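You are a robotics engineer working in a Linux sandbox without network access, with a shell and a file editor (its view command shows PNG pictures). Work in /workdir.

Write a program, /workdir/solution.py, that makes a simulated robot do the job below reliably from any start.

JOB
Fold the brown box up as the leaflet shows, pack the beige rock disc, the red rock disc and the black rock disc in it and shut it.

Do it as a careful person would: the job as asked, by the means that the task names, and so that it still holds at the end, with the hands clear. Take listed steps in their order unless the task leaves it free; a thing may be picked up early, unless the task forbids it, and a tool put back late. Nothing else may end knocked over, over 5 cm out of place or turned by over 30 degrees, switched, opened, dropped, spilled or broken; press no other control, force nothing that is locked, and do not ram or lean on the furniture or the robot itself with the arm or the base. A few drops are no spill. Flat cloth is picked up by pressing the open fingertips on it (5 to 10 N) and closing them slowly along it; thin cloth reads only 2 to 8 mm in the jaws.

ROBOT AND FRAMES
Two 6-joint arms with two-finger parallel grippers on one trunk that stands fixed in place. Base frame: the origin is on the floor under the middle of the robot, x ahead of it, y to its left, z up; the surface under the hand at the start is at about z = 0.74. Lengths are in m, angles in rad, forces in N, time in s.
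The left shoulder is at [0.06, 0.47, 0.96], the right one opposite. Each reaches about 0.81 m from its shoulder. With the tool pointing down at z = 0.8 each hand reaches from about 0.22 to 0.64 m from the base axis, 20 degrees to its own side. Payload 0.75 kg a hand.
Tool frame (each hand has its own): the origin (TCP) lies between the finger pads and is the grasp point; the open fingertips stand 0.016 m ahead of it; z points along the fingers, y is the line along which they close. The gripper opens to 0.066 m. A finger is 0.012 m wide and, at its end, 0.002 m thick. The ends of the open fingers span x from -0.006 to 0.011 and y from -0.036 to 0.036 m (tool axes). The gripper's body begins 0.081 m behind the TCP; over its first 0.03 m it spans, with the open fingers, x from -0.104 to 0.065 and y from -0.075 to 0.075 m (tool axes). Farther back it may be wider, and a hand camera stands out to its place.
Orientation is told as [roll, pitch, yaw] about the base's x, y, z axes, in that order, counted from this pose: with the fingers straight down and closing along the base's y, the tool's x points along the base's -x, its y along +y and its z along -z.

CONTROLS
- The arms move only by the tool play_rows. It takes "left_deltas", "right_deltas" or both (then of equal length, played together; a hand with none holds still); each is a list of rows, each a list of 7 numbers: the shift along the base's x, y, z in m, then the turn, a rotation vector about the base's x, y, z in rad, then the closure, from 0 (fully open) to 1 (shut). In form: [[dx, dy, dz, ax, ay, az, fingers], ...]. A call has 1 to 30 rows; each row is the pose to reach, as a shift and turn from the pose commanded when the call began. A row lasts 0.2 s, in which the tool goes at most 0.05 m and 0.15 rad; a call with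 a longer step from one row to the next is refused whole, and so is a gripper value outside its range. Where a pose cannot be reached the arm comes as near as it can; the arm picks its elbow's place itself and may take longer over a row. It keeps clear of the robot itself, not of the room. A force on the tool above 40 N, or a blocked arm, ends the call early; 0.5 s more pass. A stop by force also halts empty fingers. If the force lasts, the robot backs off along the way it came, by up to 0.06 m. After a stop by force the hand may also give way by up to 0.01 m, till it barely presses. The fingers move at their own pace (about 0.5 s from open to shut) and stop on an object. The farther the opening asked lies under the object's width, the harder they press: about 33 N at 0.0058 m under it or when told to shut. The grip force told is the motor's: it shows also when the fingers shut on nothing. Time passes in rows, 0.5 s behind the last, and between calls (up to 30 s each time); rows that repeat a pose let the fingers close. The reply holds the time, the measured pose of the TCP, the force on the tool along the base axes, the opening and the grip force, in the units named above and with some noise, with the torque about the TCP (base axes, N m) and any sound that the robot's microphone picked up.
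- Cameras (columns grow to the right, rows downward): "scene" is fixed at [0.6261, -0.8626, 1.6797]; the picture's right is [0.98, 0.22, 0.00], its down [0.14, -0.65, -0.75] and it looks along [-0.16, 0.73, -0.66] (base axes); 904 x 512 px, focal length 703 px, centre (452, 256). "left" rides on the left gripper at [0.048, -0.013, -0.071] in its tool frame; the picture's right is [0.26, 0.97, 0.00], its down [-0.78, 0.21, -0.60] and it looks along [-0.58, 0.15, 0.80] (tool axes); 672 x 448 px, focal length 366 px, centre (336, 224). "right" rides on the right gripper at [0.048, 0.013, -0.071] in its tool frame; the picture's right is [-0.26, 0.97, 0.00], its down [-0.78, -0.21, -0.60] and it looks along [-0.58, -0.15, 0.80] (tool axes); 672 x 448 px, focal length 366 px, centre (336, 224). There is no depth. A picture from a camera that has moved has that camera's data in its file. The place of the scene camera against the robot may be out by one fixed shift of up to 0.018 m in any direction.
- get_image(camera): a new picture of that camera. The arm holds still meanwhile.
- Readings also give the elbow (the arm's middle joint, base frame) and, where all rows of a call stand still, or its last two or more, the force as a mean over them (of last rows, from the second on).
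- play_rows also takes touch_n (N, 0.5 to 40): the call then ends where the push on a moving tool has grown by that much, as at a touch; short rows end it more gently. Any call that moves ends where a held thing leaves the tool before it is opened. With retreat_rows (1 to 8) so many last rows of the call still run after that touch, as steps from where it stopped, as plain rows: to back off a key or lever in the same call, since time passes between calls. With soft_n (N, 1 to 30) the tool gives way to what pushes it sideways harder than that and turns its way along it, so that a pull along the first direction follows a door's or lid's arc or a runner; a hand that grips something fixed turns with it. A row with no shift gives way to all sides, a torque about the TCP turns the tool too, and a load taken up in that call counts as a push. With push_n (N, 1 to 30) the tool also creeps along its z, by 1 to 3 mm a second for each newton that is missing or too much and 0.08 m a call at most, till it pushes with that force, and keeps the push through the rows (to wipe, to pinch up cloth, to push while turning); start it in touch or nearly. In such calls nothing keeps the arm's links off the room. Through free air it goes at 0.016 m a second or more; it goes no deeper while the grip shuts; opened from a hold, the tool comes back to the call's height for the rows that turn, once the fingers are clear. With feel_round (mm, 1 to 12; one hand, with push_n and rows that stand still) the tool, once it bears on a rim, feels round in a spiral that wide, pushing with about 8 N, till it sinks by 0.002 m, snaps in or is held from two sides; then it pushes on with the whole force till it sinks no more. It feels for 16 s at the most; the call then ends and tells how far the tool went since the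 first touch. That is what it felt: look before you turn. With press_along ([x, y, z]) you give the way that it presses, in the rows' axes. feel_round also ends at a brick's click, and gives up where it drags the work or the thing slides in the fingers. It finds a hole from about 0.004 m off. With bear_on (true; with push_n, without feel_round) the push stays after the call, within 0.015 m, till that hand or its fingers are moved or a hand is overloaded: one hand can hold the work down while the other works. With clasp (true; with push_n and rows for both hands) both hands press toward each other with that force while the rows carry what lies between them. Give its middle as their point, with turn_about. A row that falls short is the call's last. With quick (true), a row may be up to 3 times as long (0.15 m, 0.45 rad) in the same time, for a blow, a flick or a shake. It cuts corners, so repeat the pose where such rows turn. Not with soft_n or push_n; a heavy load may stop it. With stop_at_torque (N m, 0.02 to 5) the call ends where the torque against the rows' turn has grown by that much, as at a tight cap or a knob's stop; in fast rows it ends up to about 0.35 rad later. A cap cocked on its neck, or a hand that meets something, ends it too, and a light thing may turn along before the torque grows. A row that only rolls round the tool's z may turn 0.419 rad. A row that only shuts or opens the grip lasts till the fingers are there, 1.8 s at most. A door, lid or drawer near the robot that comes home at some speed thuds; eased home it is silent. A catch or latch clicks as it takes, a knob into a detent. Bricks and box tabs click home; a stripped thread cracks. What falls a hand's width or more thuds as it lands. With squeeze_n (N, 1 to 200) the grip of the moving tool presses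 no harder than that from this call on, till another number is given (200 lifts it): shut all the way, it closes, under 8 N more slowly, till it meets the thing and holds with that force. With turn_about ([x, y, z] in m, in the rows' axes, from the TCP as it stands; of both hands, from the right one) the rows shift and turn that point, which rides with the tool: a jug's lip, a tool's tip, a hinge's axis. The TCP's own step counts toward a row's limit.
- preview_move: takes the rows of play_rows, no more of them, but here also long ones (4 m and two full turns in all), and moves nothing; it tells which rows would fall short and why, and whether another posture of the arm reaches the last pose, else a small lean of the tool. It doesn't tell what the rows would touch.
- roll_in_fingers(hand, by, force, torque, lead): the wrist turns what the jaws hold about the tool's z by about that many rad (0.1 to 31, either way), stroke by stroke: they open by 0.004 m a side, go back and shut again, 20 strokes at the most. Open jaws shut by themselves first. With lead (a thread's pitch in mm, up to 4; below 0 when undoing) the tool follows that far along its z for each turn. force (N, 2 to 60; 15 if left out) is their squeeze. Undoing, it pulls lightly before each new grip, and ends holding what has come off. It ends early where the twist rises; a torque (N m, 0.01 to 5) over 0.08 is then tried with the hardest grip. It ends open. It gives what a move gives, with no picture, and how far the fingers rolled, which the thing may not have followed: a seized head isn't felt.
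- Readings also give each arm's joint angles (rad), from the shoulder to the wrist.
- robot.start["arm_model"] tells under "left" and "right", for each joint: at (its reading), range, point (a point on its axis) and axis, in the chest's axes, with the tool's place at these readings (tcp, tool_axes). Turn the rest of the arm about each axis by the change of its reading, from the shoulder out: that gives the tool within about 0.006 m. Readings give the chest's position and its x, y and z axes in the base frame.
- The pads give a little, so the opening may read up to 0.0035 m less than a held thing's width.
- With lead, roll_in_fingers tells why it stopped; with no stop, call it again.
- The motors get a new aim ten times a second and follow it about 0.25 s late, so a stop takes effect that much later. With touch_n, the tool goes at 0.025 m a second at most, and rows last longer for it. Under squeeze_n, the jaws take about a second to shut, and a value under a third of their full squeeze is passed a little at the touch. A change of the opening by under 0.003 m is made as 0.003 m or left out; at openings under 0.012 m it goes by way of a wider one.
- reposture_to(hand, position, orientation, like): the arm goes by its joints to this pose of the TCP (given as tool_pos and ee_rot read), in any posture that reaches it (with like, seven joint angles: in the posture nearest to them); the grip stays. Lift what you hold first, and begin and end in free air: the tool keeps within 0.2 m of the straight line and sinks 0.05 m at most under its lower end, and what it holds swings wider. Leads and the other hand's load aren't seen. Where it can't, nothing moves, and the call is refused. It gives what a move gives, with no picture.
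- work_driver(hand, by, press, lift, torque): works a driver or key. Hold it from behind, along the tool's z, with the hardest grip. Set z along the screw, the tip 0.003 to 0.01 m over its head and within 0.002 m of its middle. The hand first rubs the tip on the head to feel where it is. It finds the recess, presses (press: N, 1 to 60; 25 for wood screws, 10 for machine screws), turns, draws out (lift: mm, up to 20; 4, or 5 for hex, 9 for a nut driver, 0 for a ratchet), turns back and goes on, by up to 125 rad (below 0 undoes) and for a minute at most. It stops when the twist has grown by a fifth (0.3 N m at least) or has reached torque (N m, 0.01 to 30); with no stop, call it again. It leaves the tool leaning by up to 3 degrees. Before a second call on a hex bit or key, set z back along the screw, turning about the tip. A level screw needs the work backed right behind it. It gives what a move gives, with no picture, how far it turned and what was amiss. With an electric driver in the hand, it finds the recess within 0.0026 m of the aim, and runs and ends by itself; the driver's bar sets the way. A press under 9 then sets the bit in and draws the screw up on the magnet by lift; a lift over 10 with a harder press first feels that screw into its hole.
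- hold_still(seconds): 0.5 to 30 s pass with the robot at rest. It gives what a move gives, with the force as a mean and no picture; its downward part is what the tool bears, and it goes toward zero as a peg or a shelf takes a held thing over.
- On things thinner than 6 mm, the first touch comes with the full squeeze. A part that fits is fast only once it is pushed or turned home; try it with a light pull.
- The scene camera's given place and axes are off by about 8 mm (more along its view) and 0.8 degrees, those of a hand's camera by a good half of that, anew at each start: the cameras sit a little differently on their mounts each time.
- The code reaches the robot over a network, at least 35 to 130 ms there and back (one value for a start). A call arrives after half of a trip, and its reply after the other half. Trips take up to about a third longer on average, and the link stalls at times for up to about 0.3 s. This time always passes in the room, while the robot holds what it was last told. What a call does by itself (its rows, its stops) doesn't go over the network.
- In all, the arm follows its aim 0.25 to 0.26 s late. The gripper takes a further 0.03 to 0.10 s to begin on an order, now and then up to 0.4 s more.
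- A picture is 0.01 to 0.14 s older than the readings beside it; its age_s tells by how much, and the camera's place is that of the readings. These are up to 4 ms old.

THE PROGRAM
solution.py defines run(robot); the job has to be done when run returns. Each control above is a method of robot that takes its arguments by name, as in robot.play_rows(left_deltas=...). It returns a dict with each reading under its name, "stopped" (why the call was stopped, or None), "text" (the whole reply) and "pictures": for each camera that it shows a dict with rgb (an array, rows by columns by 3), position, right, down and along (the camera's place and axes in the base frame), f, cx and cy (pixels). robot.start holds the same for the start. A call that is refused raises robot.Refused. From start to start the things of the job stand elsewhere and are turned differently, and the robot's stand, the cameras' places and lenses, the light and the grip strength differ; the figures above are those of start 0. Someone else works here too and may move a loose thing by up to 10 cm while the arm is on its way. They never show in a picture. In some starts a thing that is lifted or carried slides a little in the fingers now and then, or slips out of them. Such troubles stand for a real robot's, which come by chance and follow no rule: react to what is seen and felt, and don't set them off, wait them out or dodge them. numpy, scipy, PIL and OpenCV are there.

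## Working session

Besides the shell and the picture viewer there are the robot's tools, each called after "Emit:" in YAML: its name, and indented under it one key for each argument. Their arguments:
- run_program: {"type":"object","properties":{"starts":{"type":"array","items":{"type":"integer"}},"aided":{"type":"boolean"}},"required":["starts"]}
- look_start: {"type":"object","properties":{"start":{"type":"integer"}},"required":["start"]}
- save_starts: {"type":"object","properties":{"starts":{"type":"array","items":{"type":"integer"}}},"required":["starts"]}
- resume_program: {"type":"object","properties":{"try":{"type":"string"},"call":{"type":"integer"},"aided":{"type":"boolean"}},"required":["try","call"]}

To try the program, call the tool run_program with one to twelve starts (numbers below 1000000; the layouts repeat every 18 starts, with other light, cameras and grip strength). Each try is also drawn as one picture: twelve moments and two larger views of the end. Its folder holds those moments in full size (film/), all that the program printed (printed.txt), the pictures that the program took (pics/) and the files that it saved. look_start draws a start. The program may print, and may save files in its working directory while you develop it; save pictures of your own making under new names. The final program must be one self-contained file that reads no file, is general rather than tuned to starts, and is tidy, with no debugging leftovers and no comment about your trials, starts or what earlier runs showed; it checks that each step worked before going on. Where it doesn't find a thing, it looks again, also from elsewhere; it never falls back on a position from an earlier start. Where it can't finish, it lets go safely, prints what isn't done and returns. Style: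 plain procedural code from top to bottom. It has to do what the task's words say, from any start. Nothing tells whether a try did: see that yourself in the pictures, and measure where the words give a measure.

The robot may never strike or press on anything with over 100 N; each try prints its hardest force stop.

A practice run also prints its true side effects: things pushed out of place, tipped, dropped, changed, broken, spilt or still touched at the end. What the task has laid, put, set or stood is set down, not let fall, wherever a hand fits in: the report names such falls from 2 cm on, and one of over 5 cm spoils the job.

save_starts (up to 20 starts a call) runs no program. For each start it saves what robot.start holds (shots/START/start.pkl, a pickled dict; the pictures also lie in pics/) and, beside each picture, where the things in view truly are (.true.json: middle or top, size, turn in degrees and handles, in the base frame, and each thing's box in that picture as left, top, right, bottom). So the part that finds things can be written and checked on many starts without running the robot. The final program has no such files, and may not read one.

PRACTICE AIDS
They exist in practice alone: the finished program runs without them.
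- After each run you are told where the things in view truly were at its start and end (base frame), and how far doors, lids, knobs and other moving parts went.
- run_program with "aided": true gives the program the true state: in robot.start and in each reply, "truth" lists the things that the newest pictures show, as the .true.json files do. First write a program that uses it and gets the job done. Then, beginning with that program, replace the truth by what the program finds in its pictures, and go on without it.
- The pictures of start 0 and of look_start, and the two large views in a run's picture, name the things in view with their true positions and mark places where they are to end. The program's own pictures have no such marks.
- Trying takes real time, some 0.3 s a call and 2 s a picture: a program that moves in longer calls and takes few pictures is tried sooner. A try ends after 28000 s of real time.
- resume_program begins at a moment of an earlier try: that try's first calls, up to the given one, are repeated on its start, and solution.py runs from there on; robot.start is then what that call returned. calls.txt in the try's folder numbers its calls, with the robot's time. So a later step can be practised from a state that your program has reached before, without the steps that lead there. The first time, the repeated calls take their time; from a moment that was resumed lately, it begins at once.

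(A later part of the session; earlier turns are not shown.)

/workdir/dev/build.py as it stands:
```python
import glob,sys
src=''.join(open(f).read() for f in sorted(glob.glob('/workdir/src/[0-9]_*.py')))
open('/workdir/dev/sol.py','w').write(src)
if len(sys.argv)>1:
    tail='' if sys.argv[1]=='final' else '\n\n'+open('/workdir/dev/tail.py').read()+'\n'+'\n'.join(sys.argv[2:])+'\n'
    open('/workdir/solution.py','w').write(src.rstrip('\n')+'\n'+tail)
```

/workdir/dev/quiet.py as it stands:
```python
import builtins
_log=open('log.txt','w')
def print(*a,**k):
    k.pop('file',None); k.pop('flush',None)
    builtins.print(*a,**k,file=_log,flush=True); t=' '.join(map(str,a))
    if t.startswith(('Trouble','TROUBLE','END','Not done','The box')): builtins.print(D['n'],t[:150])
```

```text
truly, at the end (base frame, m): brown box inside top [0.317, 0.099, 0.743], turned -22.0 degrees; brown box back wall middle [0.34, 0.156, 0.763], turned to 87.2 degrees (shut 90.0, open 0.0); brown box lid middle [0.319, 0.104, 0.782], turned to 95.1 degrees (shut 90.0, open 0.0); brown box left lid wing middle [0.234, 0.136, 0.766], turned to 92.4 degrees (shut 90.0, open 0.0); brown box left side middle [0.227, 0.133, 0.763], turned to 90.3 degrees (shut 90.0, open 0.0); disc box leaflet middle [0.656, 0.424, 0.873], turned -52.0 degrees; brown box right lid wing middle [0.404, 0.069, 0.766], turned to 91.7 degrees (shut 90.0, open 0.0); brown box wall top middle [0.295, 0.043, 0.784], turned to 93.9 degrees (shut 90.0, open 0.0); brown box left front ear middle [0.231, 0.069, 0.763], turned to 89.6 degrees (shut 90.0, open 0.0); brown box right side middle [0.407, 0.062, 0.763], turned to 89.8 degrees (shut 90.0, open 0.0); brown box lid flap middle [0.298, 0.051, 0.763], turned to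 84.4 degrees (shut 90.0, open 0.0); brown box inner wall middle [0.297, 0.047, 0.763], turned to 85.2 degrees (shut 90.0, open 0.0); disc tray middle [0.524, -0.136, 0.744], turned -153.0 degrees; brown box front wall middle [0.294, 0.04, 0.763], turned to 89.3 degrees (shut 90.0, open 0.0)
truly, parts that move: brown box back wall turns from 90 (shut) to 0 (open) degrees: -0 at the start, -0.2 to 90.6 on the way, 87.2 at the end; brown box lid turns from 90 (shut) to 0 (open) degrees: -0 at the start, -0 to 95.1 on the way, 95.1 at the end; brown box left back ear turns from 90 (shut) to 0 (open) degrees: 0 at the start, -54 to 151.1 on the way, 89.4 at the end; brown box left lid wing turns from 90 (shut) to 0 (open) degrees: 0 at the start, -0.7 to 166.8 on the way, 92.4 at the end; brown box left side turns from 90 (shut) to 0 (open) degrees: 0 at the start, 0 to 155.1 on the way, 90.3 at the end; brown box lid flap turns from 90 (shut) to 0 (open) degrees: 0 at the start, -15.5 to 108.3 on the way, 84.4 at the end; brown box right lid wing turns from 90 (shut) to 0 (open) degrees: 0 at the start, -0.1 to 118 on the way, 91.7 at the end; brown box right back ear turns from 90 (shut) to 0 (open) degrees: 0 at the start, -51.2 to 151.8 on the way, 89.3 at the end
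The box is folded, packed and shut.

start 501: the program ran to its end; ended at 878 s after 429 calls; force stops 0; side effects: none; picture: runs/172_start501/film.png
truly, at the start (base frame, m): brown box middle [0.329, 0.18, 0.741], turned -47.0 degrees; rock disc middle [0.538, -0.204, 0.753], turned 10.0 degrees; brown box inside top [0.33, 0.181, 0.743], turned -47.0 degrees; rock disc middle [0.503, -0.132, 0.753], turned 25.0 degrees; rock disc middle [0.469, -0.059, 0.753], turned 40.0 degrees; brown box back wall middle [0.389, 0.238, 0.741], turned to -0.0 degrees (shut 90.0, open 0.0); brown box right side middle [0.41, 0.095, 0.741], turned to 0.0 degrees (shut 90.0, open 0.0); brown box right back ear middle [0.47, 0.152, 0.741], turned to 0.0 degrees (shut 90.0, open 0.0); brown box front wall middle [0.268, 0.123, 0.741], turned to -0.0 degrees (shut 90.0, open 0.0); brown box lid middle [0.446, 0.291, 0.741], turned to -0.0 degrees (shut 90.0, open 0.0); brown box left side middle [0.247, 0.266, 0.741], turned to 0.0 degrees (shut 90.0, open 0.0); brown box left back ear middle [0.308, 0.323, 0.741], turned to 0.0 degrees (shut 90.0, open 0.0); brown box wall top middle [0.25, 0.106, 0.741], turned to -0.0 degrees (shut 90.0, open 0.0); brown box right lid wing middle [0.522, 0.215, 0.741], turned to 0.0 degrees (shut 90.0, open 0.0); brown box right front ear middle [0.348, 0.036, 0.741], turned to -0.0 degrees (shut 90.0, open 0.0); brown box inner wall middle [0.232, 0.089, 0.741], turned to 0.0 degrees (shut 90.0, open 0.0)
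truly, at the end (base frame, m): brown box middle [0.317, 0.093, 0.741], turned -22.0 degrees; brown box inside top [0.318, 0.095, 0.743], turned -22.0 degrees; brown box back wall middle [0.34, 0.151, 0.763], turned to 87.2 degrees (shut 90.0, open 0.0); brown box lid middle [0.32, 0.1, 0.783], turned to 94.1 degrees (shut 90.0, open 0.0); brown box left lid wing middle [0.235, 0.131, 0.767], turned to 94.4 degrees (shut 90.0, open 0.0); brown box left side middle [0.228, 0.129, 0.763], turned to 90.0 degrees (shut 90.0, open 0.0); disc box leaflet middle [0.675, 0.469, 0.873], turned -35.0 degrees; disc tray middle [0.504, -0.132, 0.744], turned 25.0 degrees; brown box right lid wing middle [0.404, 0.064, 0.767], turned to 91.1 degrees (shut 90.0, open 0.0); brown box wall top middle [0.295, 0.039, 0.785], turned to 88.4 degrees (shut 90.0, open 0.0); brown box left front ear middle [0.231, 0.065, 0.763], turned to 89.5 degrees (shut 90.0, open 0.0); brown box right side middle [0.407, 0.058, 0.763], turned to 89.8 degrees (shut 90.0, open 0.0); brown box lid flap middle [0.299, 0.047, 0.765], turned to 85.4 degrees (shut 90.0, open 0.0); brown box inner wall middle [0.297, 0.042, 0.764], turned to 90.6 degrees (shut 90.0, open 0.0)
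truly, parts that move: brown box back wall turns from 90 (shut) to 0 (open) degrees: -0 at the start, -0.4 to 90.6 on the way, 87.2 at the end; brown box right side turns from 90 (shut) to 0 (open) degrees: 0 at the start, 0 to 157.5 on the way, 89.8 at the end; brown box right back ear turns from 90 (shut) to 0 (open) degrees: 0 at the start, -60 to 151.3 on the way, 89.3 at the end; brown box front wall turns from 90 (shut) to 0 (open) degrees: -0 at the start, -3.1 to 90.6 on the way, 89.3 at the end; brown box lid turns from 90 (shut) to 0 (open) degrees: -0 at the start, -0 to 94.1 on the way, 94.1 at the end; brown box left side turns from 90 (shut) to 0 (open) degrees: 0 at the start, 0 to 159.1 on the way, 90 at the end; brown box left back ear turns from 90 (shut) to 0 (open) degrees: 0 at the start, -67.3 to 150.8 on the way, 89.3 at the end; brown box wall top turns from 90 (shut) to 0 (open) degrees: -0 at the start, -0.2 to 97.1 on the way, 88.4 at the end
The box is folded, packed and shut.

start 502: the program ran to its end; ended at 970 s after 464 calls; force stops 0; side effects: none; picture: runs/172_start502/film.png
truly, at the start (base frame, m): brown box middle [0.324, 0.105, 0.741], turned -54.0 degrees; rock disc middle [0.413, -0.121, 0.753], turned -152.0 degrees; brown box inside top [0.325, 0.106, 0.743], turned -54.0 degrees; rock disc middle [0.467, -0.179, 0.753], turned -137.0 degrees; rock disc middle [0.521, -0.238, 0.753], turned -122.0 degrees; brown box back wall middle [0.391, 0.154, 0.741], turned to -0.0 degrees (shut 90.0, open 0.0); brown box lid middle [0.455, 0.199, 0.741], turned to -0.0 degrees (shut 90.0, open 0.0); brown box left back ear middle [0.322, 0.249, 0.741], turned to 0.0 degrees (shut 90.0, open 0.0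); brown box right back ear middle [0.46, 0.058, 0.741], turned to 0.0 degrees (shut 90.0, open 0.0); brown box left lid wing middle [0.394, 0.288, 0.741], turned to 0.0 degrees (shut 90.0, open 0.0); brown box left side middle [0.255, 0.201, 0.741], turned to 0.0 degrees (shut 90.0, open 0.0); brown box right lid wing middle [0.52, 0.114, 0.741], turned to 0.0 degrees (shut 90.0, open 0.0); brown box right side middle [0.393, 0.009, 0.741], turned to 0.0 degrees (shut 90.0, open 0.0); brown box lid flap middle [0.514, 0.243, 0.741], turned to 0.0 degrees (shut 90.0, open 0.0); brown box front wall middle [0.257, 0.056, 0.741], turned to -0.0 degrees (shut 90.0, open 0.0); brown box wall top middle [0.236, 0.041, 0.741], turned to -0.0 degrees (shut 90.0, open 0.0)
truly, at the end (base frame, m): brown box middle [0.311, 0.098, 0.741], turned -24.0 degrees; brown box inside top [0.312, 0.099, 0.743], turned -24.0 degrees; brown box back wall middle [0.336, 0.155, 0.763], turned to 87.1 degrees (shut 90.0, open 0.0); brown box left lid wing middle [0.229, 0.139, 0.768], turned to 91.7 degrees (shut 90.0, open 0.0); brown box lid middle [0.314, 0.104, 0.783], turned to 93.9 degrees (shut 90.0, open 0.0); brown box left side middle [0.223, 0.136, 0.763], turned to 90.7 degrees (shut 90.0, open 0.0); disc tray middle [0.467, -0.179, 0.744], turned -137.0 degrees; brown box right lid wing middle [0.397, 0.065, 0.768], turned to 91.3 degrees (shut 90.0, open 0.0); brown box wall top middle [0.288, 0.044, 0.785], turned to 90.1 degrees (shut 90.0, open 0.0); brown box left front ear middle [0.224, 0.072, 0.763], turned to 89.6 degrees (shut 90.0, open 0.0); brown box lid flap middle [0.291, 0.052, 0.765], turned to 85.6 degrees (shut 90.0, open 0.0); brown box right side middle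 [0.4, 0.059, 0.763], turned to 89.7 degrees (shut 90.0, open 0.0); brown box inner wall middle [0.289, 0.047, 0.763], turned to 89.0 degrees (shut 90.0, open 0.0); brown box front wall middle [0.286, 0.041, 0.763], turned to 89.3 degrees (shut 90.0, open 0.0)
truly, parts that move: brown box back wall turns from 90 (shut) to 0 (open) degrees: -0 at the start, -0.3 to 90.6 on the way, 87.1 at the end; brown box lid turns from 90 (shut) to 0 (open) degrees: -0 at the start, -0 to 93.9 on the way, 93.9 at the end; brown box left back ear turns from 90 (shut) to 0 (open) degrees: 0 at the start, -51 to 151.3 on the way, 89.4 at the end; brown box right back ear turns from 90 (shut) to 0 (open) degrees: 0 at the start, -53.7 to 150.6 on the way, 89.3 at the end; brown box left lid wing turns from 90 (shut) to 0 (open) degrees: 0 at the start, -1.1 to 130.4 on the way, 91.7 at the end; brown box left side turns from 90 (shut) to 0 (open) degrees: 0 at the start, 0 to 154.1 on the way, 90.7 at the end; brown box right lid wing turns from 90 (shut) to 0 (open) degrees: 0 at the start, 0 to 117.8 on the way, 91.3 at the end; brown box right side turns from 90 (shut) to 0 (open) degrees: 0 at the start, 0 to 155.6 on the way, 89.7 at the end
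The box is folded, packed and shut.

start 503: the program ran to its end; ended at 915 s after 435 calls; force stops 0; side effects: none; picture: runs/172_start503/film.png
truly, at the start (base frame, m): brown box middle [0.323, 0.096, 0.741], turned -53.0 degrees; rock disc middle [0.495, -0.156, 0.753], turned -60.0 degrees; brown box inside top [0.325, 0.097, 0.743], turned -53.0 degrees; rock disc middle [0.552, -0.099, 0.753], turned -45.0 degrees; rock disc middle [0.608, -0.042, 0.753], turned -30.0 degrees; brown box back wall middle [0.39, 0.147, 0.741], turned to -0.0 degrees (shut 90.0, open 0.0); brown box front wall middle [0.257, 0.046, 0.741], turned to -0.0 degrees (shut 90.0, open 0.0); brown box right side middle [0.395, 0.002, 0.741], turned to 0.0 degrees (shut 90.0, open 0.0); brown box left side middle [0.252, 0.19, 0.741], turned to 0.0 degrees (shut 90.0, open 0.0); brown box wall top middle [0.237, 0.031, 0.741], turned to -0.0 degrees (shut 90.0, open 0.0); brown box right back ear middle [0.461, 0.053, 0.741], turned to 0.0 degrees (shut 90.0, open 0.0); brown box left back ear middle [0.318, 0.24, 0.741], turned to 0.0 degrees (shut 90.0, open 0.0); brown box lid middle [0.452, 0.194, 0.741], turned to -0.0 degrees (shut 90.0, open 0.0); brown box inner wall middle [0.218, 0.016, 0.741], turned to 0.0 degrees (shut 90.0, open 0.0); brown box right front ear middle [0.327, -0.049, 0.741], turned to -0.0 degrees (shut 90.0, open 0.0); brown box left front ear middle [0.184, 0.138, 0.741], turned to -0.0 degrees (shut 90.0, open 0.0)
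truly, at the end (base frame, m): brown box inside top [0.318, 0.09, 0.743], turned -24.0 degrees; brown box back wall middle [0.343, 0.146, 0.763], turned to 87.2 degrees (shut 90.0, open 0.0); brown box left lid wing middle [0.236, 0.13, 0.767], turned to 91.3 degrees (shut 90.0, open 0.0); brown box lid middle [0.32, 0.095, 0.783], turned to 94.6 degrees (shut 90.0, open 0.0); brown box left side middle [0.229, 0.128, 0.763], turned to 90.2 degrees (shut 90.0, open 0.0); brown box right lid wing middle [0.404, 0.056, 0.767], turned to 91.4 degrees (shut 90.0, open 0.0); brown box wall top middle [0.294, 0.035, 0.784], turned to 92.7 degrees (shut 90.0, open 0.0); disc box leaflet middle [0.712, 0.37, 0.873], turned -35.0 degrees; brown box left front ear middle [0.231, 0.063, 0.763], turned to 89.5 degrees (shut 90.0, open 0.0); brown box right side middle [0.406, 0.05, 0.763], turned to 89.8 degrees (shut 90.0, open 0.0); brown box lid flap middle [0.297, 0.043, 0.764], turned to 84.9 degrees (shut 90.0, open 0.0); brown box inner wall middle [0.296, 0.039, 0.763], turned to 86.4 degrees (shut 90.0, open 0.0)
truly, parts that move: brown box back wall turns from 90 (shut) to 0 (open) degrees: -0 at the start, -0.3 to 90.6 on the way, 87.2 at the end; brown box front wall turns from 90 (shut) to 0 (open) degrees: -0 at the start, -1.3 to 91.1 on the way, 89.3 at the end; brown box right side turns from 90 (shut) to 0 (open) degrees: 0 at the start, 0 to 155.2 on the way, 89.8 at the end; brown box left side turns from 90 (shut) to 0 (open) degrees: 0 at the start, 0 to 155.2 on the way, 90.2 at the end; brown box wall top turns from 90 (shut) to 0 (open) degrees: -0 at the start, -0.2 to 98.6 on the way, 92.7 at the end; brown box right back ear turns from 90 (shut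) to 0 (open) degrees: 0 at the start, -52.6 to 151.8 on the way, 89.3 at the end; brown box left back ear turns from 90 (shut) to 0 (open) degrees: 0 at the start, -54.4 to 146.9 on the way, 89.4 at the end; brown box lid turns from 90 (shut) to 0 (open) degrees: -0 at the start, -0 to 94.6 on the way, 94.6 at the end
The box is folded, packed and shut.
```

```bash
cd /workdir; for s in 494 495; do echo $s; awk '$2>760 && $2<1010' runs/172_start$s/calls.txt | sed 's/ s play_rows//; s/ s get_image/i/; s/ s reposture_to/R/; s/ s hold_still/H/' | tr '\n' ';' | cut -c1-1900; echo; done; python3 - <<'EOF'
import cv2,glob,numpy as np,json
for s in (494,495):
    fs=sorted(glob.glob(f'/workdir/runs/172_start{s}/pics/*_right.png'),key=lambda f:int(f.split('/')[-1].split('_')[0]))
    fs=[f for f in fs if int(f.split('/')[-1].split('_')[0])>100]
    print(s,[f.split('/')[-1].split('_')[0] for f in fs])
    ims=[]
    for f in fs[:12]:
        im=cv2.resize(cv2.imread(f),(384,256),interpolation=cv2.INTER_AREA); cv2.putText(im,f.split('/')[-1][:3],(5,20),0,0.7,(0,255,255),2); ims.append(im)
    while len(ims)%4: ims.append(ims[0]*0)
    cv2.imwrite(f'/tmp/p{s}.png',np.vstack([np.hstack(ims[i:i+4]) for i in range(0,len(ims),4)]))
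EOF
```

```text
494
371 762.0;372 764.4;373 764.4i;374 764.5i;375 765.0i;376 768.9;377 768.9i;378 770.4;379 771.8;380 773.9;381 776.2;382 778.6;383 780.8;384 782.4;385 783.1R;386 787.1;387 790.5;388 790.6i;389 791.0i;390 796.9;391 797.0i;392 798.6;393 800.0;394 802.1;395 805.3;396 805.4i;397 805.5i;398 806.8;399 809.2;400 811.9;401 814.1;402 814.2i;403 815.8;404 815.9i;405 816.1i;406 819.8;407 819.8i;408 821.5;409 822.9;410 825.0;411 827.9;412 828.6;413 830.6;414 832.0;415 832.7R;416 836.3;417 839.7;418 839.8i;419 840.0i;420 843.6;421 843.7i;422 846.5;423 846.6i;424 853.5;425 857.1;426 857.2i;427 863.1;428 863.2i;429 864.8;430 866.2;431 872.3;432 874.9;433 878.7;434 882.1;435 882.1i;436 882.4i;437 886.0;438 886.0i;439 888.8;440 888.9i;441 895.8;442 899.4;443 899.5i;444 906.1;445 906.2i;446 908.0;447 909.4;448 915.5;449 918.1;450 921.9;451 925.3;452 925.5i;453 928.7;454 928.8i;455 930.8;456 932.4;457 938.5;458 941.1;459 944.9;460 948.3;461 948.3i;462 951.6;463 951.6i;464 953.3;465 954.6;466 960.8;467 963.4;468 967.2;469 970.5;470 970.6i;471 973.9;472 973.9i;473 976.2;474 977.5;475 983.7;476 986.5;477 990.2;478 993.6;479 993.7i;480 995.0H;481 996.1;482 997.3;483 998.2;484 999.0R;485 1000.4;486 1003.8;487 1003.8i;488 1003.9i;

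495
366 761.4;367 761.5i;368 761.6i;369 765.0;370 767.4;371 767.4i;372 767.5i;373 768.0i;374 772.3;375 772.4i;376 774.0;377 775.4;378 777.4;379 781.1;380 781.2i;381 781.3i;382 782.7;383 785.2;384 788.0;385 790.2;386 790.4i;387 792.1;388 792.1i;389 792.4i;390 796.5;391 796.6i;392 798.3;393 799.7;394 801.8;395 804.8;396 804.9i;397 805.0i;398 806.3;399 808.7;400 811.4;401 813.6;402 813.7i;403 815.3;404 815.4i;405 815.6i;406 819.3;407 819.4i;408 821.1;409 822.5;410 824.5;411 827.1;412 828.6;413 830.7;414 832.3;415 833.1R;416 837.1;417 840.5;418 840.5i;419 843.9;420 844.0i;421 845.7;422 847.1;423 849.1;424 851.5;425 852.9;426 854.8;427 856.4;428 857.2R;429 861.2;430 864.6;431 864.6i;432 867.8;433 867.9i;434 869.8;435 871.2;436 874.3;437 876.9;438 880.9;439 884.3;440 884.4i;441 887.5;442 887.6i;443 889.7;444 891.1;445 893.2;446 895.4;447 895.5i;448 895.6i;449 902.3H;450 903.5;451 904.7;452 905.6;453 906.4R;454 907.8;455 909.8;456 913.5;457 913.6i;458 913.7i;459 914.2i;460 914.5i;461 914.8i;462 917.7;463 917.8i;464 924.6;465 927.0;466 927.1i;467 929.1;468 929.1i;469 931.8;470 931.8i;471 934.4;472 934.5i;473 934.8i;474 938.0;475 938.1i;476 938.4i;477 940.5H;478 941.7;479 942.8;480 944.6;481 951.4;482 955.0;483 955.0i;484 955.1i;485 955.6i;486 955.9i;487 956.1i;488 959.0;489 959.0i;490 965.9;491 967.8;492 967.9i;493 969.9;494 969.9i;495 972.5;496 972.6i;497 975.0;498 975.0i;499 975.4i;500 978.6;501 978.6i;502 978.9i;503 981.0H;504 982.2;505 983.3;506 985.1;507 991.7;508 995.3;509 995.3i;510 995.5i;511 995.9i;512 996.3i;513 996.6i;514 999.6;515 999.6i;516 1006.4;517 1008.4;518 1008.5i;

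494 ['412', '423', '426', '437', '439', '442', '453', '458', '461', '463', '470', '475', '478', '480', '487', '489', '497', '499', '506', '508', '516', '527', '529', '531', '538', '540', '548', '550', '557', '559', '566', '568', '584', '586', '588', '602', '606', '609', '611', '613', '615', '616', '618', '619', '620', '630', '634', '637', '639', '641', '643', '644', '646', '647', '648', '658', '662', '665', '667', '669', '671', '672', '674', '675', '676']
495 ['412', '423', '425', '428', '439', '441', '444', '455', '457', '469', '471', '478', '480', '497', '501', '504', '506', '508', '510', '511', '513', '514', '523', '527', '530', '532', '534', '536', '537', '539', '540', '549', '553', '556', '558', '560', '562', '563', '565', '566', '575', '579', '582', '584', '586', '588', '589', '591', '592', '601', '605', '608', '610', '612', '614', '615', '617', '618']
```

View /tmp/p494.png

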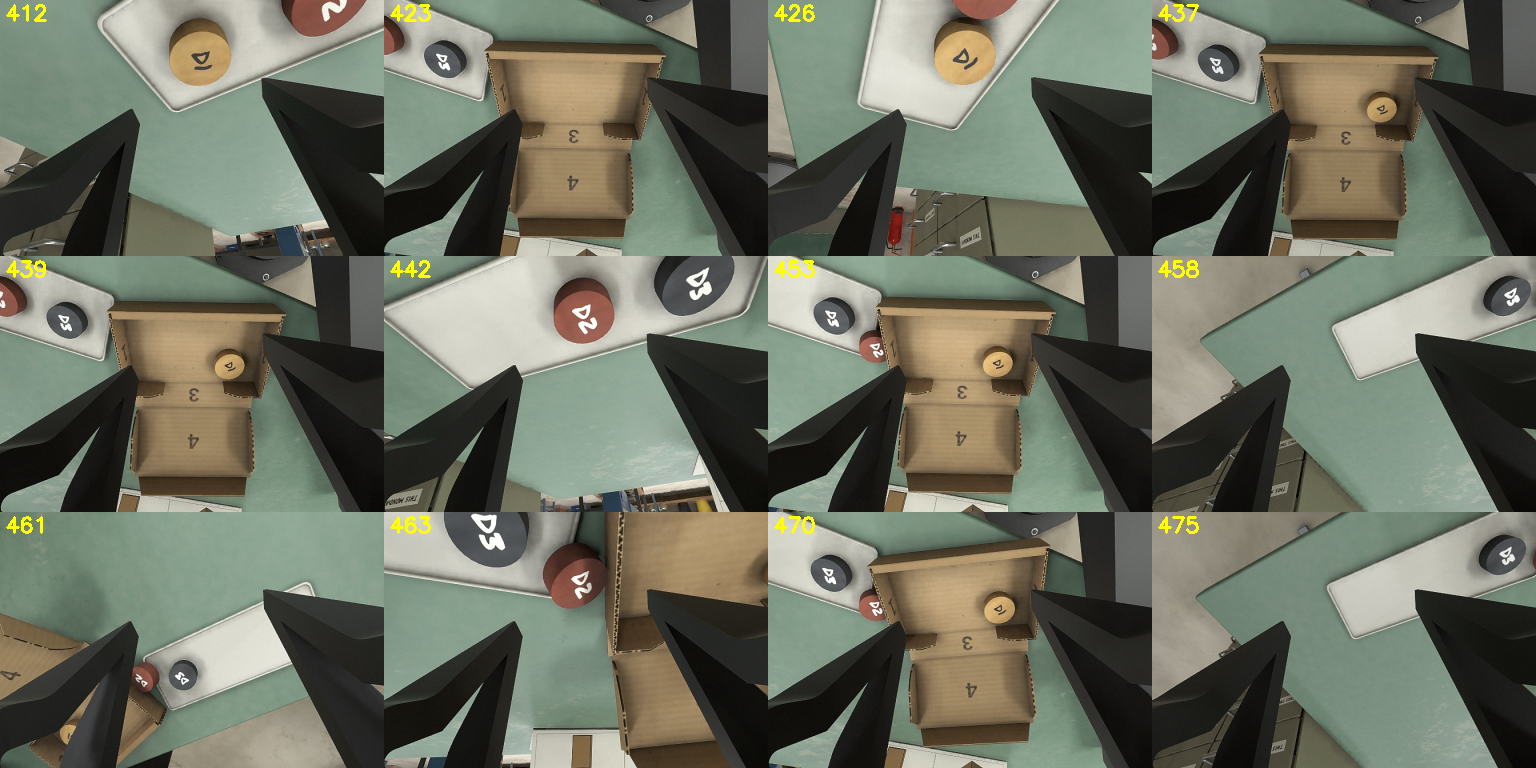

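View /tmp/p495.png

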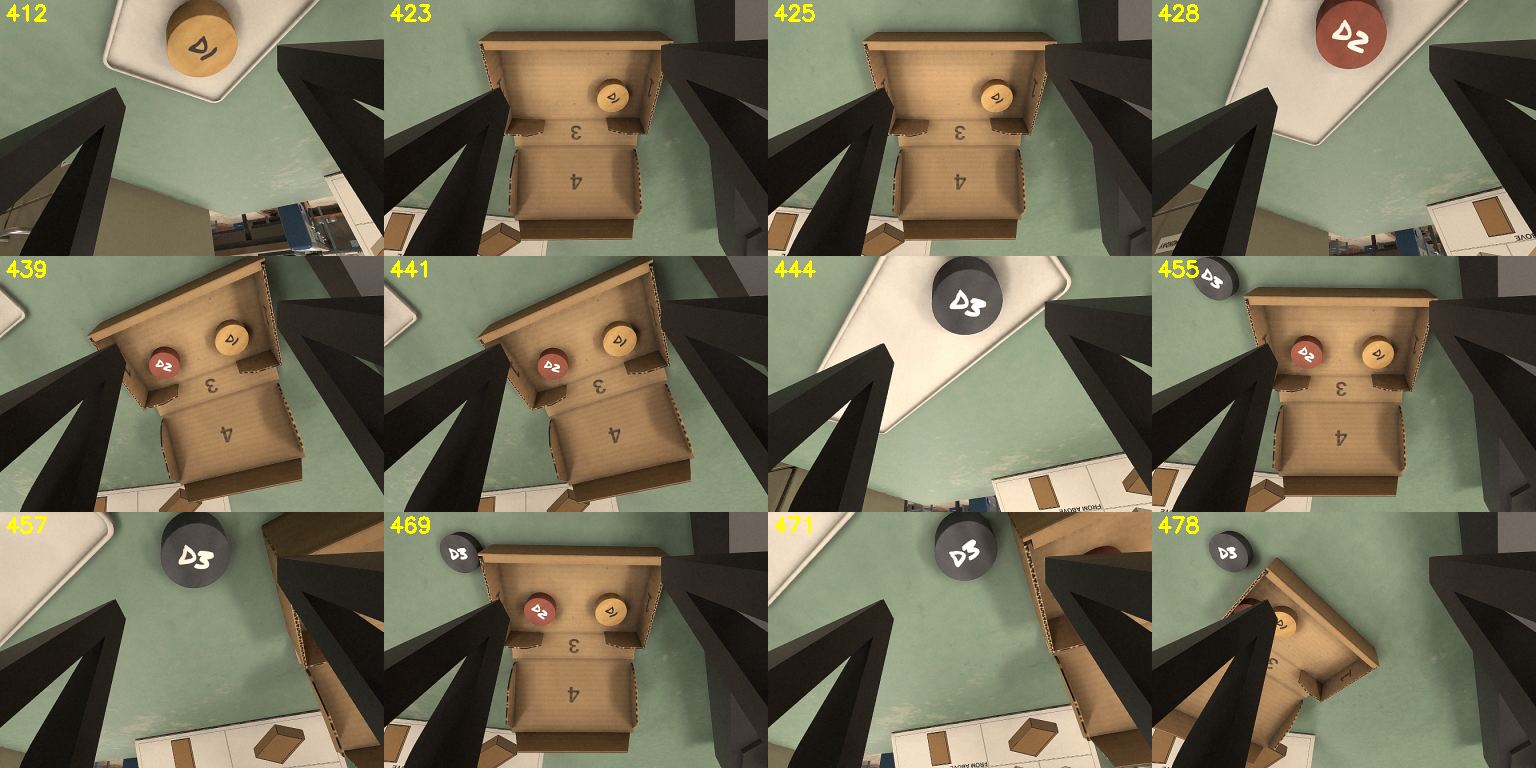

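```bash
cd /workdir; sed -n '/^def front_jaws/,/^def take_front/p' src/6_fold.py; awk '$2>440 && $2<760' runs/172_start484/calls.txt | sed 's/ s play_rows//; s/ s get_image/i/; s/ s reposture_to/R/; s/ s hold_still/H/' | tr '\n' ';' | cut -c1-1900
```

```text
def front_jaws(y, z, tilt, width, force=0, x=22):
    """Row for the right hand across the front wall, told by its lower, outer fingertip."""
    return row(astride([x, y, z], [0, 1, 0], tilt, -width / 2, 1, 27), width, force)


def front_stroke(keys, squeeze=None):
    drive({'right': [front_jaws(*key) for key in blend([(*key, 0)[:5] for key in keys + keys[-1:]], [4, 4, 2.5, 6, 6])]}, squeeze)


def raise_front():
    """The left hand tips the box up for one finger of the right to get under its front, which that then lifts."""
    carry(work_place('front'))
    look(free=False)
    grasp = S['aim']['left']
    tipping = [shifted(swung(grasp, 252, -5 * k), UP * 0.004 * k) for k in (0, 0.25, 0.5, 0.75, 1)]
    drive({'left': tipping + tipping[-1:]})
    travel('right', front_jaws(-180, 16, 50, 60)[:2], 60)
    trim('right')
    front_stroke([(-180, 16, 50, 60), (-165, 12, 50, 60), (-145, 9, 50, 60)], 20)
    drive({'left': tipping[::-1] + tipping[:1]})
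    lift('left', 70, 30)
    look()
    hold_floor()
    front_stroke([(-146, 7, 50, 60), (-143, 14, 50, 56), (-135, 28, 50, 45), (-125, 41, 48, 35), (-113, 53, 45, 26),
                  (-99, 63, 42, 26), (-84, 70, 40, 26), (-70, 73, 38, 26), (-90, 66, 42, 26), (-112, 52, 45, 26),
                  (-135, 36, 45, 26), (-150, 25, 45, 26), (-172, 38, 45, 26), (-190, 30, 45, 26)])
    look({'front': 30, 'top': 0, 'inner': 0}, False)
    if S['folds']['front'] < 20:
        raise Trouble('the front did not come up')


def hold_floor():
    hold('left', (-10, 24), [(-80, 25)], 34, 14 - min(S['tries'], 3))


def front_way():
    """The keys that take the inner wall down: if it is still flat, if it has sprung open again, or if it stands."""
    rolled = S['folds']['top'] + S['folds']['inner']
    if rolled < 45:
        return [(-190, 30, 45, 26), (-170, 20, 45, 0), (-140, 18, 47, 0), (-127, 30, 47, 0), (-130, 33.5, 46, 20),
                (-143, 21, 45, 55), (-133, 23, 45, 62), (-117, 26, 45, 64), (-100, 26, 45, 64), (-86, 23, 45, 64),
                (-75, 20, 43, 62), (-66.5, 12, 44, 59), (-62.8, 11, 38, 53), (-62.8, 11, 25, 45), (-62.8, 11, 14.5, 36)]
    if rolled < 150:
        return [(-130, 26, 45, 64), (-84, 26, 45, 64), (-66, 26, 45, 56), (-63, 21, 40, 46), (-63, 16, 25, 38),
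                (-62.8, 11, 14.5, 34)]
    return [(-80, 62, 2, 56), (-80, 14, 2, 56)]


def roll_front():
    """One finger rolls the inner wall over the raised front, while the other stands the front up."""
    front_stroke(front_way() + [(-62.8, 11, 6.5, 26)], 12)
    if S['folds']['top'] + S['folds']['inner'] < 45:
        wait(5)
        front_stroke([(-62.8, 11, 6.5, 26), (-67, 12, 2, 38, 3)], 200)
        front_stroke([(-67, 12, 2, 38, 3), (-67, 4, 0, 38, 10), (-62.5, 4, 0, 29, 6), (-62.5, 4, 0, 14, 4)])
    else:
        front_stroke([(-62.8, 11, 6.5, 26), (-62.8, 9, 2, 18)])
        front_stroke([(-62.8, 9, 2, 18), (-62.5, 7, 0, 11), (-62.5, 7, 0, 11), (-62.5, 4, 0, 14, 4)], 200)


def click_front():
    """Squeezes the inner wall's foot against the front, and draws it down until its tabs click into their slots.

    The hand pulls outward and a little upward as it squeezes, so that the tabs slide over the base.
    """
    front_stroke([(-62.5, 4, 0, 14, 4), (-58, 4, 0, 0, 2)] + [(-60.5, 5, 0, 0, -3)] * 2, 200)
    for force in (14, 16, 18, 20, 15):
        front_stroke([(-64.5, 5, 0, 17)] * 2 + [(-64.5, 14, 0, 17, -3), (-60, 12, 0, 0, -3)] + [(-60.5, 12, 0, 0, -3)] * 3, 200)
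        if S['clicks'] < 2 and 6 < opening('right') < 13:
            front_stroke([(-60, 12, 0, 0)] * 2 + [(-60, 6, 0, 0, force)] * 2, force)
        if S['clicks'] >= 2:
            break
    front_stroke([(-64, 9, 0, 14), (-80, 9, 0, 60), (-80, 9, 0, 60), (-80, 60, 0, 60)], 200)
    if S['clicks'] < 2:
        raise Trouble('the tabs did not click')


def fold_front():
    if S['clicks'] < 2:
        if S['folds']['front'] < 20:
            raise_front()
        else:
            settle('front')
            hold_floor()
            travel('right', front_jaws(*front_way()[0])[:2], 56)
            trim('right')
        roll_front()
        click_front()
        park('left')
    S['folds'].update(dict.fromkeys(['left', 'right', 'left front ear', 'right front ear', 'front', 'top', 'inner'], 90))
    S['loose'] = []
    look(free=False)
    travel('right', front_jaws(-57, 58, 0, 0)[:2], 0, 60)
    trim('right')
    press('right', front_jaws(-57, 46, 0, 0)[:2], 15)
    lift('right', 20)


# ---------------------------------------------------------------- back wall, lid wings and flap

def on_wing(side, s, slant, back, lid, wing, up=0):
    name, sx = side + ' wing', -SIDE[side]
    z = np.array([-sx * sin(slant), -cos(slant), 0])
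    return on_panel(name, {'back': back, 'lid': lid, name: wing}, np.array([sx * 109, 183, 0]) - z * up, z, [0, 0, s])


def roll_wing(side, s, slant, back, lid, start, goal):
    """Rolls a wing that is in the left hand's jaws, and lets it go."""
    rest = 0.55 * (goal - 11)
    drive({'left': [on_wing(side, s, slant, back, lid, a) for a, in blend([[start], [goal], [goal]], 7)]})
    wait(3)
    drive({'left': [on_wing(side, s, slant, back, lid, a) for a, in blend([[goal], [rest], [rest]], 8)]})
    drive({'left': [row(on_wing(side, s, slant, back, lid, rest, up), 24) for up in (0, 0, 0, 10, 25, 45, 70, 90)]})
    look({side + ' wing': rest, 'back': back - 2, 'lid': lid - 8})


def take_front():
214 441.9;215 441.9i;216 442.1i;217 445.8;218 446.8;219 451.4;220 461.9H;221 464.5;222 464.6i;223 464.8i;224 465.8i;225 465.9i;226 472.8;227 473.8;228 474.8;229 476.2;230 478.8;231 484.4;232 487.1H;233 489.9;234 492.5;235 492.6i;236 492.7i;237 497.5;238 498.5;239 499.5;240 506.1;241 506.9;242 507.0i;243 507.1i;244 510.2;245 511.2;246 512.2;247 513.2;248 514.6;249 517.4;250 522.8;251 525.4H;252 528.2;253 530.8;254 530.9i;255 531.0i;256 537.9;257 538.9;258 540.3;259 542.9;260 548.6;261 551.2H;262 554.0;263 556.6;264 556.7i;265 556.8i;266 563.1;267 569.8;268 570.6;269 570.6i;270 570.8i;271 577.6;272 578.6;273 580.0;274 582.6;275 588.0;276 590.6H;277 593.5;278 596.1;279 596.2i;280 596.3i;281 601.3;282 602.3;283 608.9;284 609.7;285 609.8i;286 609.9i;287 612.8;288 612.9i;289 613.0i;290 613.5i;291 620.7;292 622.3;293 624.0;294 625.6;295 630.6;296 630.7i;297 630.9i;298 633.0;299 637.7;300 640.5;301 642.3;302 645.1;303 645.2i;304 645.3i;305 647.7;306 648.7;307 649.7;308 651.7;309 658.3;310 664.7;311 664.8i;312 664.9i;313 672.6;314 679.2;315 681.6;316 687.2H;317 688.5;318 691.5;319 692.5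;320 694.5;321 697.5;322 699.6;323 702.6;324 704.5;325 707.6;326 709.6;327 712.8;328 715.0;329 715.8;330 716.9H;331 718.1;332 719.3;333 721.3;334 722.3;335 723.1R;336 727.1;337 728.9;338 729.9;339 730.7R;340 734.1;341 737.0;342 737.0i;343 737.2i;
```

View /workdir/runs/172_start484/film.png

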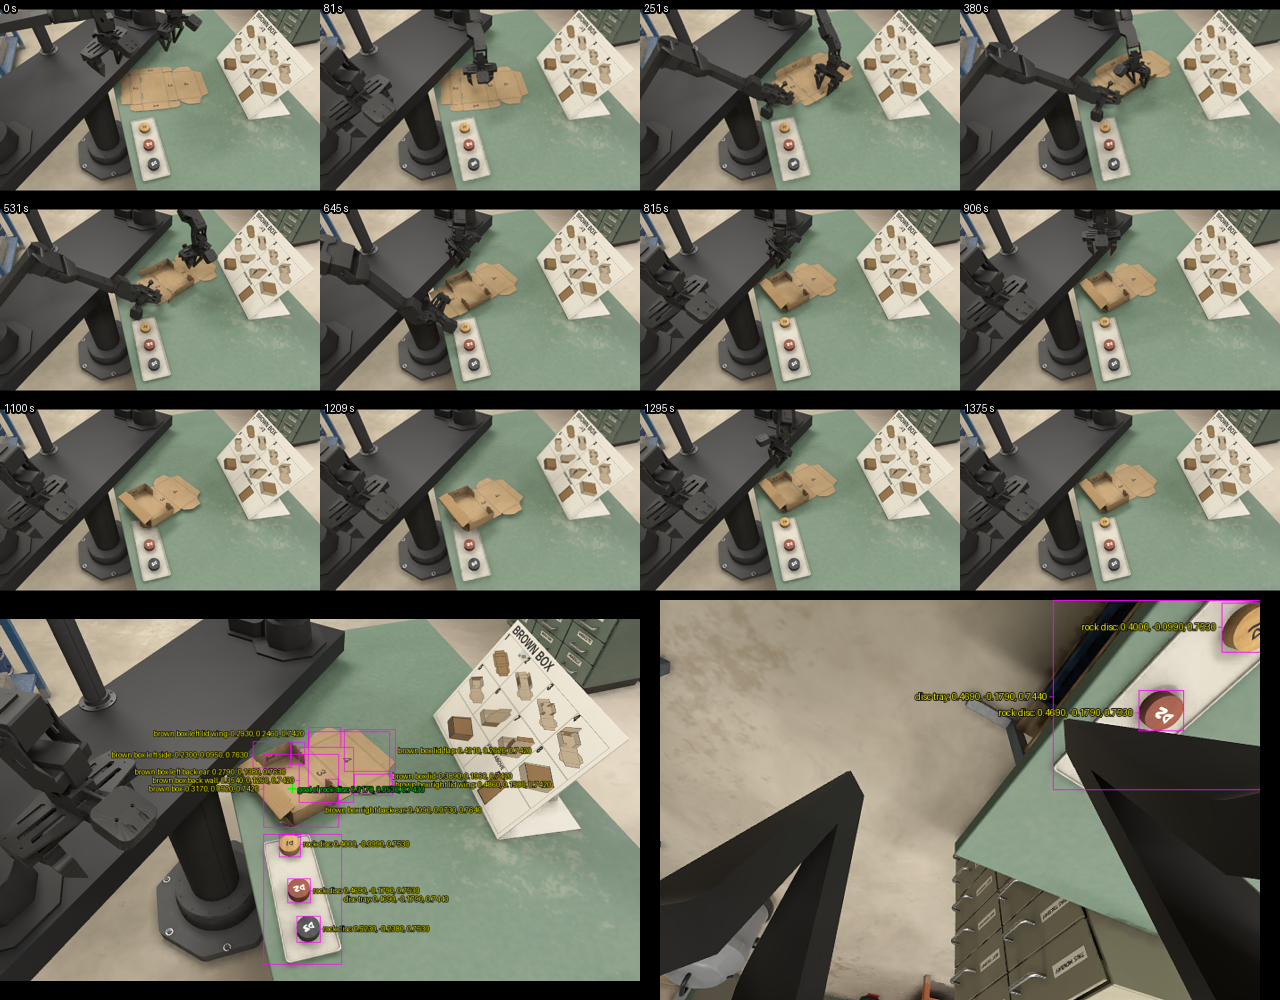

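```bash
cd /workdir; python3 - <<'EOF'
import cv2,glob,numpy as np,json
d='/workdir/runs/172_start484/pics/'
fs=sorted(glob.glob(d+'*.png'),key=lambda f:int(f.split('/')[-1].split('_')[0]))
calls=[l.split() for l in open('/workdir/runs/172_start484/calls.txt') if 'get_image' in l]
fs=fs[-len(calls):]
m={int(c[0]):f for c,f in zip(calls,fs)}
print([(k,v.split('/')[-1][4:5]) for k,v in m.items() if 280<k<430])
def im(k):
    i=cv2.imread(m[k])
    if 'scene' in m[k]: i=cv2.resize(i[150:330,290:560],(672,448),interpolation=cv2.INTER_CUBIC)
    i=cv2.resize(i,(540,360),interpolation=cv2.INTER_AREA)
    cv2.putText(i,str(k),(5,20),0,0.7,(0,255,255),2); return i
ks=[k for k in m if k>341][:4]
cv2.imwrite('/tmp/v1.png',np.vstack([np.hstack([im(289),im(311),im(312)]),np.hstack([im(ks[0]),im(ks[2]),im(ks[3])])]))
EOF
```

```text
[(285, 's'), (286, 'l'), (288, 's'), (289, 'l'), (290, 's'), (296, 's'), (297, 'l'), (303, 's'), (304, 'l'), (311, 's'), (312, 'l'), (342, 's'), (343, 'l'), (345, 's'), (346, 'l'), (347, 's'), (353, 's'), (354, 'l'), (355, 's'), (390, 's'), (391, 'l'), (392, 's'), (428, 's'), (429, 'l')]
```

View /tmp/v1.png

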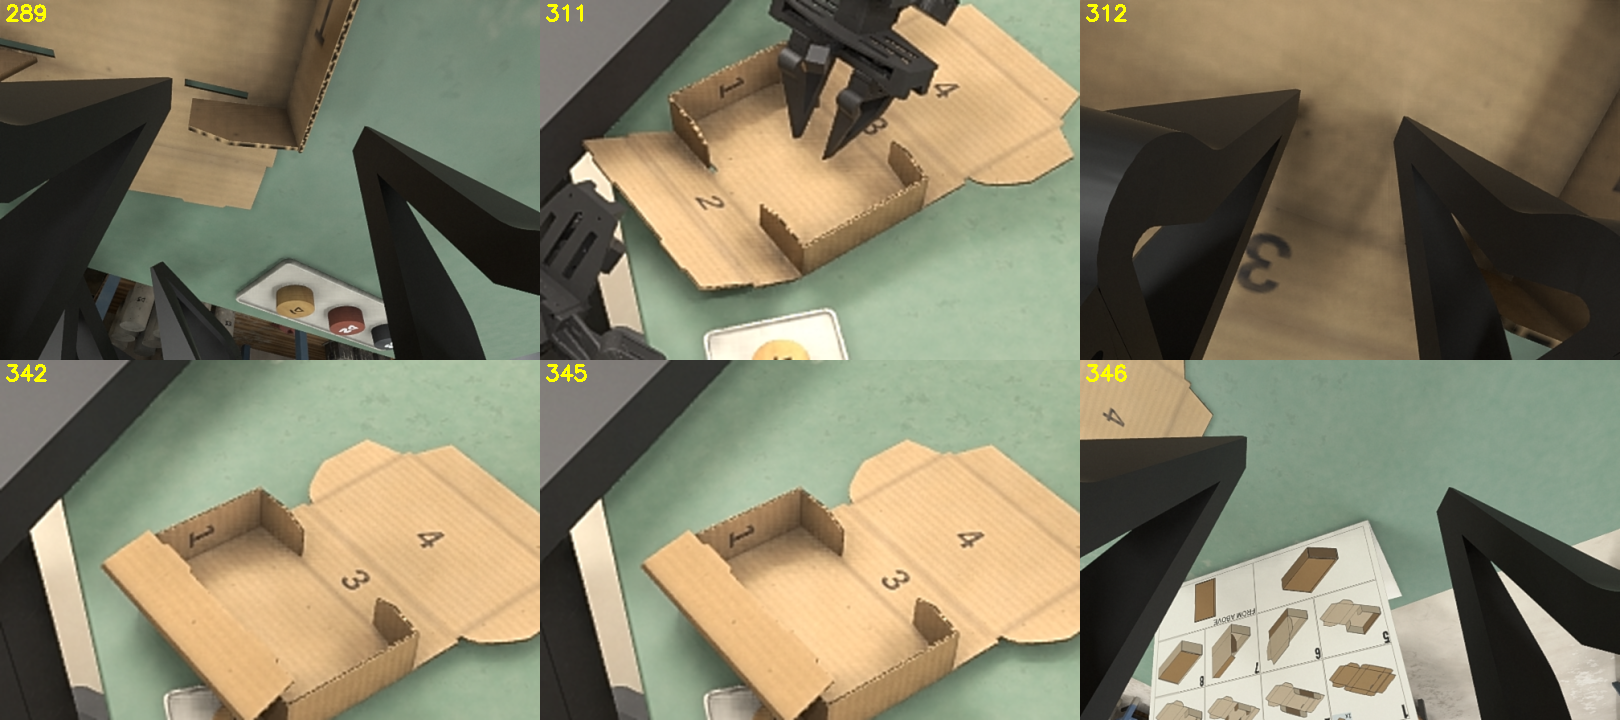

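```bash
cd /workdir; cp -r src dev/src_v5; python3 dev/build.py dev "$(cat dev/quiet.py)" "D['stop_after']=1"
```

```text
(no output)
```

Emit:
resume_program:
  try: "172_start494"
  call: 1
  aided: true

```text
start 494: the program ran to its end; ended at 67 s after 40 calls; force stops 0; side effects: none; picture: runs/173_start494/film.png
truly, at the start (base frame, m): brown box middle [0.325, 0.159, 0.741], turned -45.0 degrees; rock disc middle [0.553, -0.154, 0.753], turned 27.0 degrees; brown box inside top [0.326, 0.16, 0.743], turned -45.0 degrees; rock disc middle [0.499, -0.095, 0.753], turned 42.0 degrees; rock disc middle [0.446, -0.035, 0.753], turned 57.0 degrees; brown box back wall middle [0.384, 0.218, 0.741], turned to -0.0 degrees (shut 90.0, open 0.0); brown box lid middle [0.439, 0.273, 0.741], turned to -0.0 degrees (shut 90.0, open 0.0); brown box right front ear middle [0.348, 0.015, 0.741], turned to -0.0 degrees (shut 90.0, open 0.0); brown box left back ear middle [0.3, 0.301, 0.741], turned to 0.0 degrees (shut 90.0, open 0.0); brown box right back ear middle [0.467, 0.134, 0.741], turned to 0.0 degrees (shut 90.0, open 0.0); brown box left side middle [0.242, 0.243, 0.741], turned to 0.0 degrees (shut 90.0, open 0.0); brown box right side middle [0.408, 0.075, 0.741], turned to 0.0 degrees (shut 90.0, open 0.0); brown box front wall middle [0.266, 0.1, 0.741], turned to -0.0 degrees (shut 90.0, open 0.0); brown box left lid wing middle [0.365, 0.351, 0.741], turned to 0.0 degrees (shut 90.0, open 0.0); brown box right lid wing middle [0.517, 0.198, 0.741], turned to 0.0 degrees (shut 90.0, open 0.0); disc tray middle [0.499, -0.095, 0.744], turned 42.0 degrees
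truly, at the end (base frame, m): brown box middle [0.325, 0.159, 0.741], turned -45.0 degrees; rock disc middle [0.553, -0.154, 0.753], turned 27.0 degrees; brown box inside top [0.326, 0.16, 0.743], turned -45.0 degrees; rock disc middle [0.499, -0.095, 0.753], turned 42.0 degrees; rock disc middle [0.446, -0.035, 0.753], turned 57.0 degrees; brown box left lid wing middle [0.365, 0.351, 0.741], turned to 0.0 degrees (shut 90.0, open 0.0); brown box left back ear middle [0.3, 0.301, 0.741], turned to 0.0 degrees (shut 90.0, open 0.0); brown box lid middle [0.439, 0.273, 0.741], turned to -0.0 degrees (shut 90.0, open 0.0); brown box left side middle [0.242, 0.243, 0.741], turned to 0.0 degrees (shut 90.0, open 0.0); brown box back wall middle [0.384, 0.218, 0.741], turned to -0.0 degrees (shut 90.0, open 0.0); brown box lid flap middle [0.491, 0.325, 0.741], turned to 0.0 degrees (shut 90.0, open 0.0); disc box leaflet middle [0.635, 0.492, 0.873], turned -45.0 degrees; brown box left front ear middle [0.181, 0.182, 0.741], turned to -0.0 degrees (shut 90.0, open 0.0); brown box right lid wing middle [0.517, 0.198, 0.741], turned to 0.0 degrees (shut 90.0, open 0.0); brown box right back ear middle [0.467, 0.134, 0.741], turned to 0.0 degrees (shut 90.0, open 0.0); brown box front wall middle [0.266, 0.1, 0.741], turned to -0.0 degrees (shut 90.0, open 0.0)
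truly, parts that move: brown box back wall turns from 90 (shut) to 0 (open) degrees: -0 at the start, -0 to -0 on the way, -0 at the end; brown box lid turns from 90 (shut) to 0 (open) degrees: -0 at the start, -0 to -0 on the way, -0 at the end; brown box right front ear turns from 90 (shut) to 0 (open) degrees: -0 at the start, -0 to -0 on the way, -0 at the end; brown box left back ear turns from 90 (shut) to 0 (open) degrees: 0 at the start, 0 to 0 on the way, 0 at the end; brown box right back ear turns from 90 (shut) to 0 (open) degrees: 0 at the start, 0 to 0 on the way, 0 at the end; brown box left side turns from 90 (shut) to 0 (open) degrees: 0 at the start, 0 to 0 on the way, 0 at the end; brown box right side turns from 90 (shut) to 0 (open) degrees: 0 at the start, 0 to 0 on the way, 0 at the end; brown box front wall turns from 90 (shut) to 0 (open) degrees: -0 at the start, -0 to -0 on the way, -0 at the end
40 The box is folded, packed and shut.
40 END calls 40 t 67.3
```

Emit:
resume_program:
  try: "172_start495"
  call: 1
  aided: true

```text
start 495: the program ran to its end; ended at 67 s after 40 calls; force stops 0; side effects: none; picture: runs/174_start495/film.png
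truly, at the start (base frame, m): brown box middle [0.294, 0.091, 0.741], turned -36.0 degrees; rock disc middle [0.619, -0.18, 0.753], turned 59.0 degrees; brown box inside top [0.295, 0.093, 0.743], turned -36.0 degrees; rock disc middle [0.542, -0.157, 0.753], turned 74.0 degrees; rock disc middle [0.465, -0.135, 0.753], turned 89.0 degrees; brown box right front ear middle [0.339, -0.047, 0.741], turned to -0.0 degrees (shut 90.0, open 0.0); brown box left side middle [0.198, 0.161, 0.741], turned to 0.0 degrees (shut 90.0, open 0.0); brown box back wall middle [0.343, 0.159, 0.741], turned to -0.0 degrees (shut 90.0, open 0.0); brown box front wall middle [0.245, 0.024, 0.741], turned to -0.0 degrees (shut 90.0, open 0.0); brown box inner wall middle [0.216, -0.016, 0.741], turned to -0.0 degrees (shut 90.0, open 0.0); brown box left back ear middle [0.247, 0.228, 0.741], turned to 0.0 degrees (shut 90.0, open 0.0); brown box wall top middle [0.23, 0.004, 0.741], turned to -0.0 degrees (shut 90.0, open 0.0); brown box right side middle [0.389, 0.022, 0.741], turned to 0.0 degrees (shut 90.0, open 0.0); brown box left front ear middle [0.148, 0.092, 0.741], turned to -0.0 degrees (shut 90.0, open 0.0); brown box lid middle [0.389, 0.222, 0.741], turned to -0.0 degrees (shut 90.0, open 0.0); brown box left lid wing middle [0.303, 0.287, 0.741], turned to 0.0 degrees (shut 90.0, open 0.0)
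truly, at the end (base frame, m): brown box middle [0.294, 0.091, 0.741], turned -36.0 degrees; rock disc middle [0.619, -0.18, 0.753], turned 59.0 degrees; brown box inside top [0.295, 0.093, 0.743], turned -36.0 degrees; rock disc middle [0.542, -0.157, 0.753], turned 74.0 degrees; rock disc middle [0.465, -0.135, 0.753], turned 89.0 degrees; brown box left lid wing middle [0.303, 0.287, 0.741], turned to 0.0 degrees (shut 90.0, open 0.0); brown box lid flap middle [0.432, 0.281, 0.741], turned to 0.0 degrees (shut 90.0, open 0.0); brown box lid middle [0.389, 0.222, 0.741], turned to -0.0 degrees (shut 90.0, open 0.0); brown box left back ear middle [0.247, 0.228, 0.741], turned to 0.0 degrees (shut 90.0, open 0.0); brown box back wall middle [0.343, 0.159, 0.741], turned to -0.0 degrees (shut 90.0, open 0.0); brown box left side middle [0.198, 0.161, 0.741], turned to 0.0 degrees (shut 90.0, open 0.0); brown box right lid wing middle [0.477, 0.16, 0.741], turned to 0.0 degrees (shut 90.0, open 0.0); disc tray middle [0.542, -0.157, 0.744], turned 74.0 degrees; brown box right back ear middle [0.438, 0.089, 0.741], turned to 0.0 degrees (shut 90.0, open 0.0)
truly, parts that move: brown box right front ear turns from 90 (shut) to 0 (open) degrees: -0 at the start, -0 to -0 on the way, -0 at the end; brown box left side turns from 90 (shut) to 0 (open) degrees: 0 at the start, 0 to 0 on the way, 0 at the end; brown box back wall turns from 90 (shut) to 0 (open) degrees: -0 at the start, -0 to -0 on the way, -0 at the end; brown box front wall turns from 90 (shut) to 0 (open) degrees: -0 at the start, -0 to -0 on the way, -0 at the end; brown box inner wall turns from 90 (shut) to 0 (open) degrees: -0 at the start, -0 to -0 on the way, -0 at the end; brown box left back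 ear turns from 90 (shut) to 0 (open) degrees: 0 at the start, 0 to 0 on the way, 0 at the end; brown box wall top turns from 90 (shut) to 0 (open) degrees: -0 at the start, -0 to -0 on the way, -0 at the end; brown box right side turns from 90 (shut) to 0 (open) degrees: 0 at the start, 0 to 0 on the way, 0 at the end
40 The box is folded, packed and shut.
40 END calls 40 t 66.8
```

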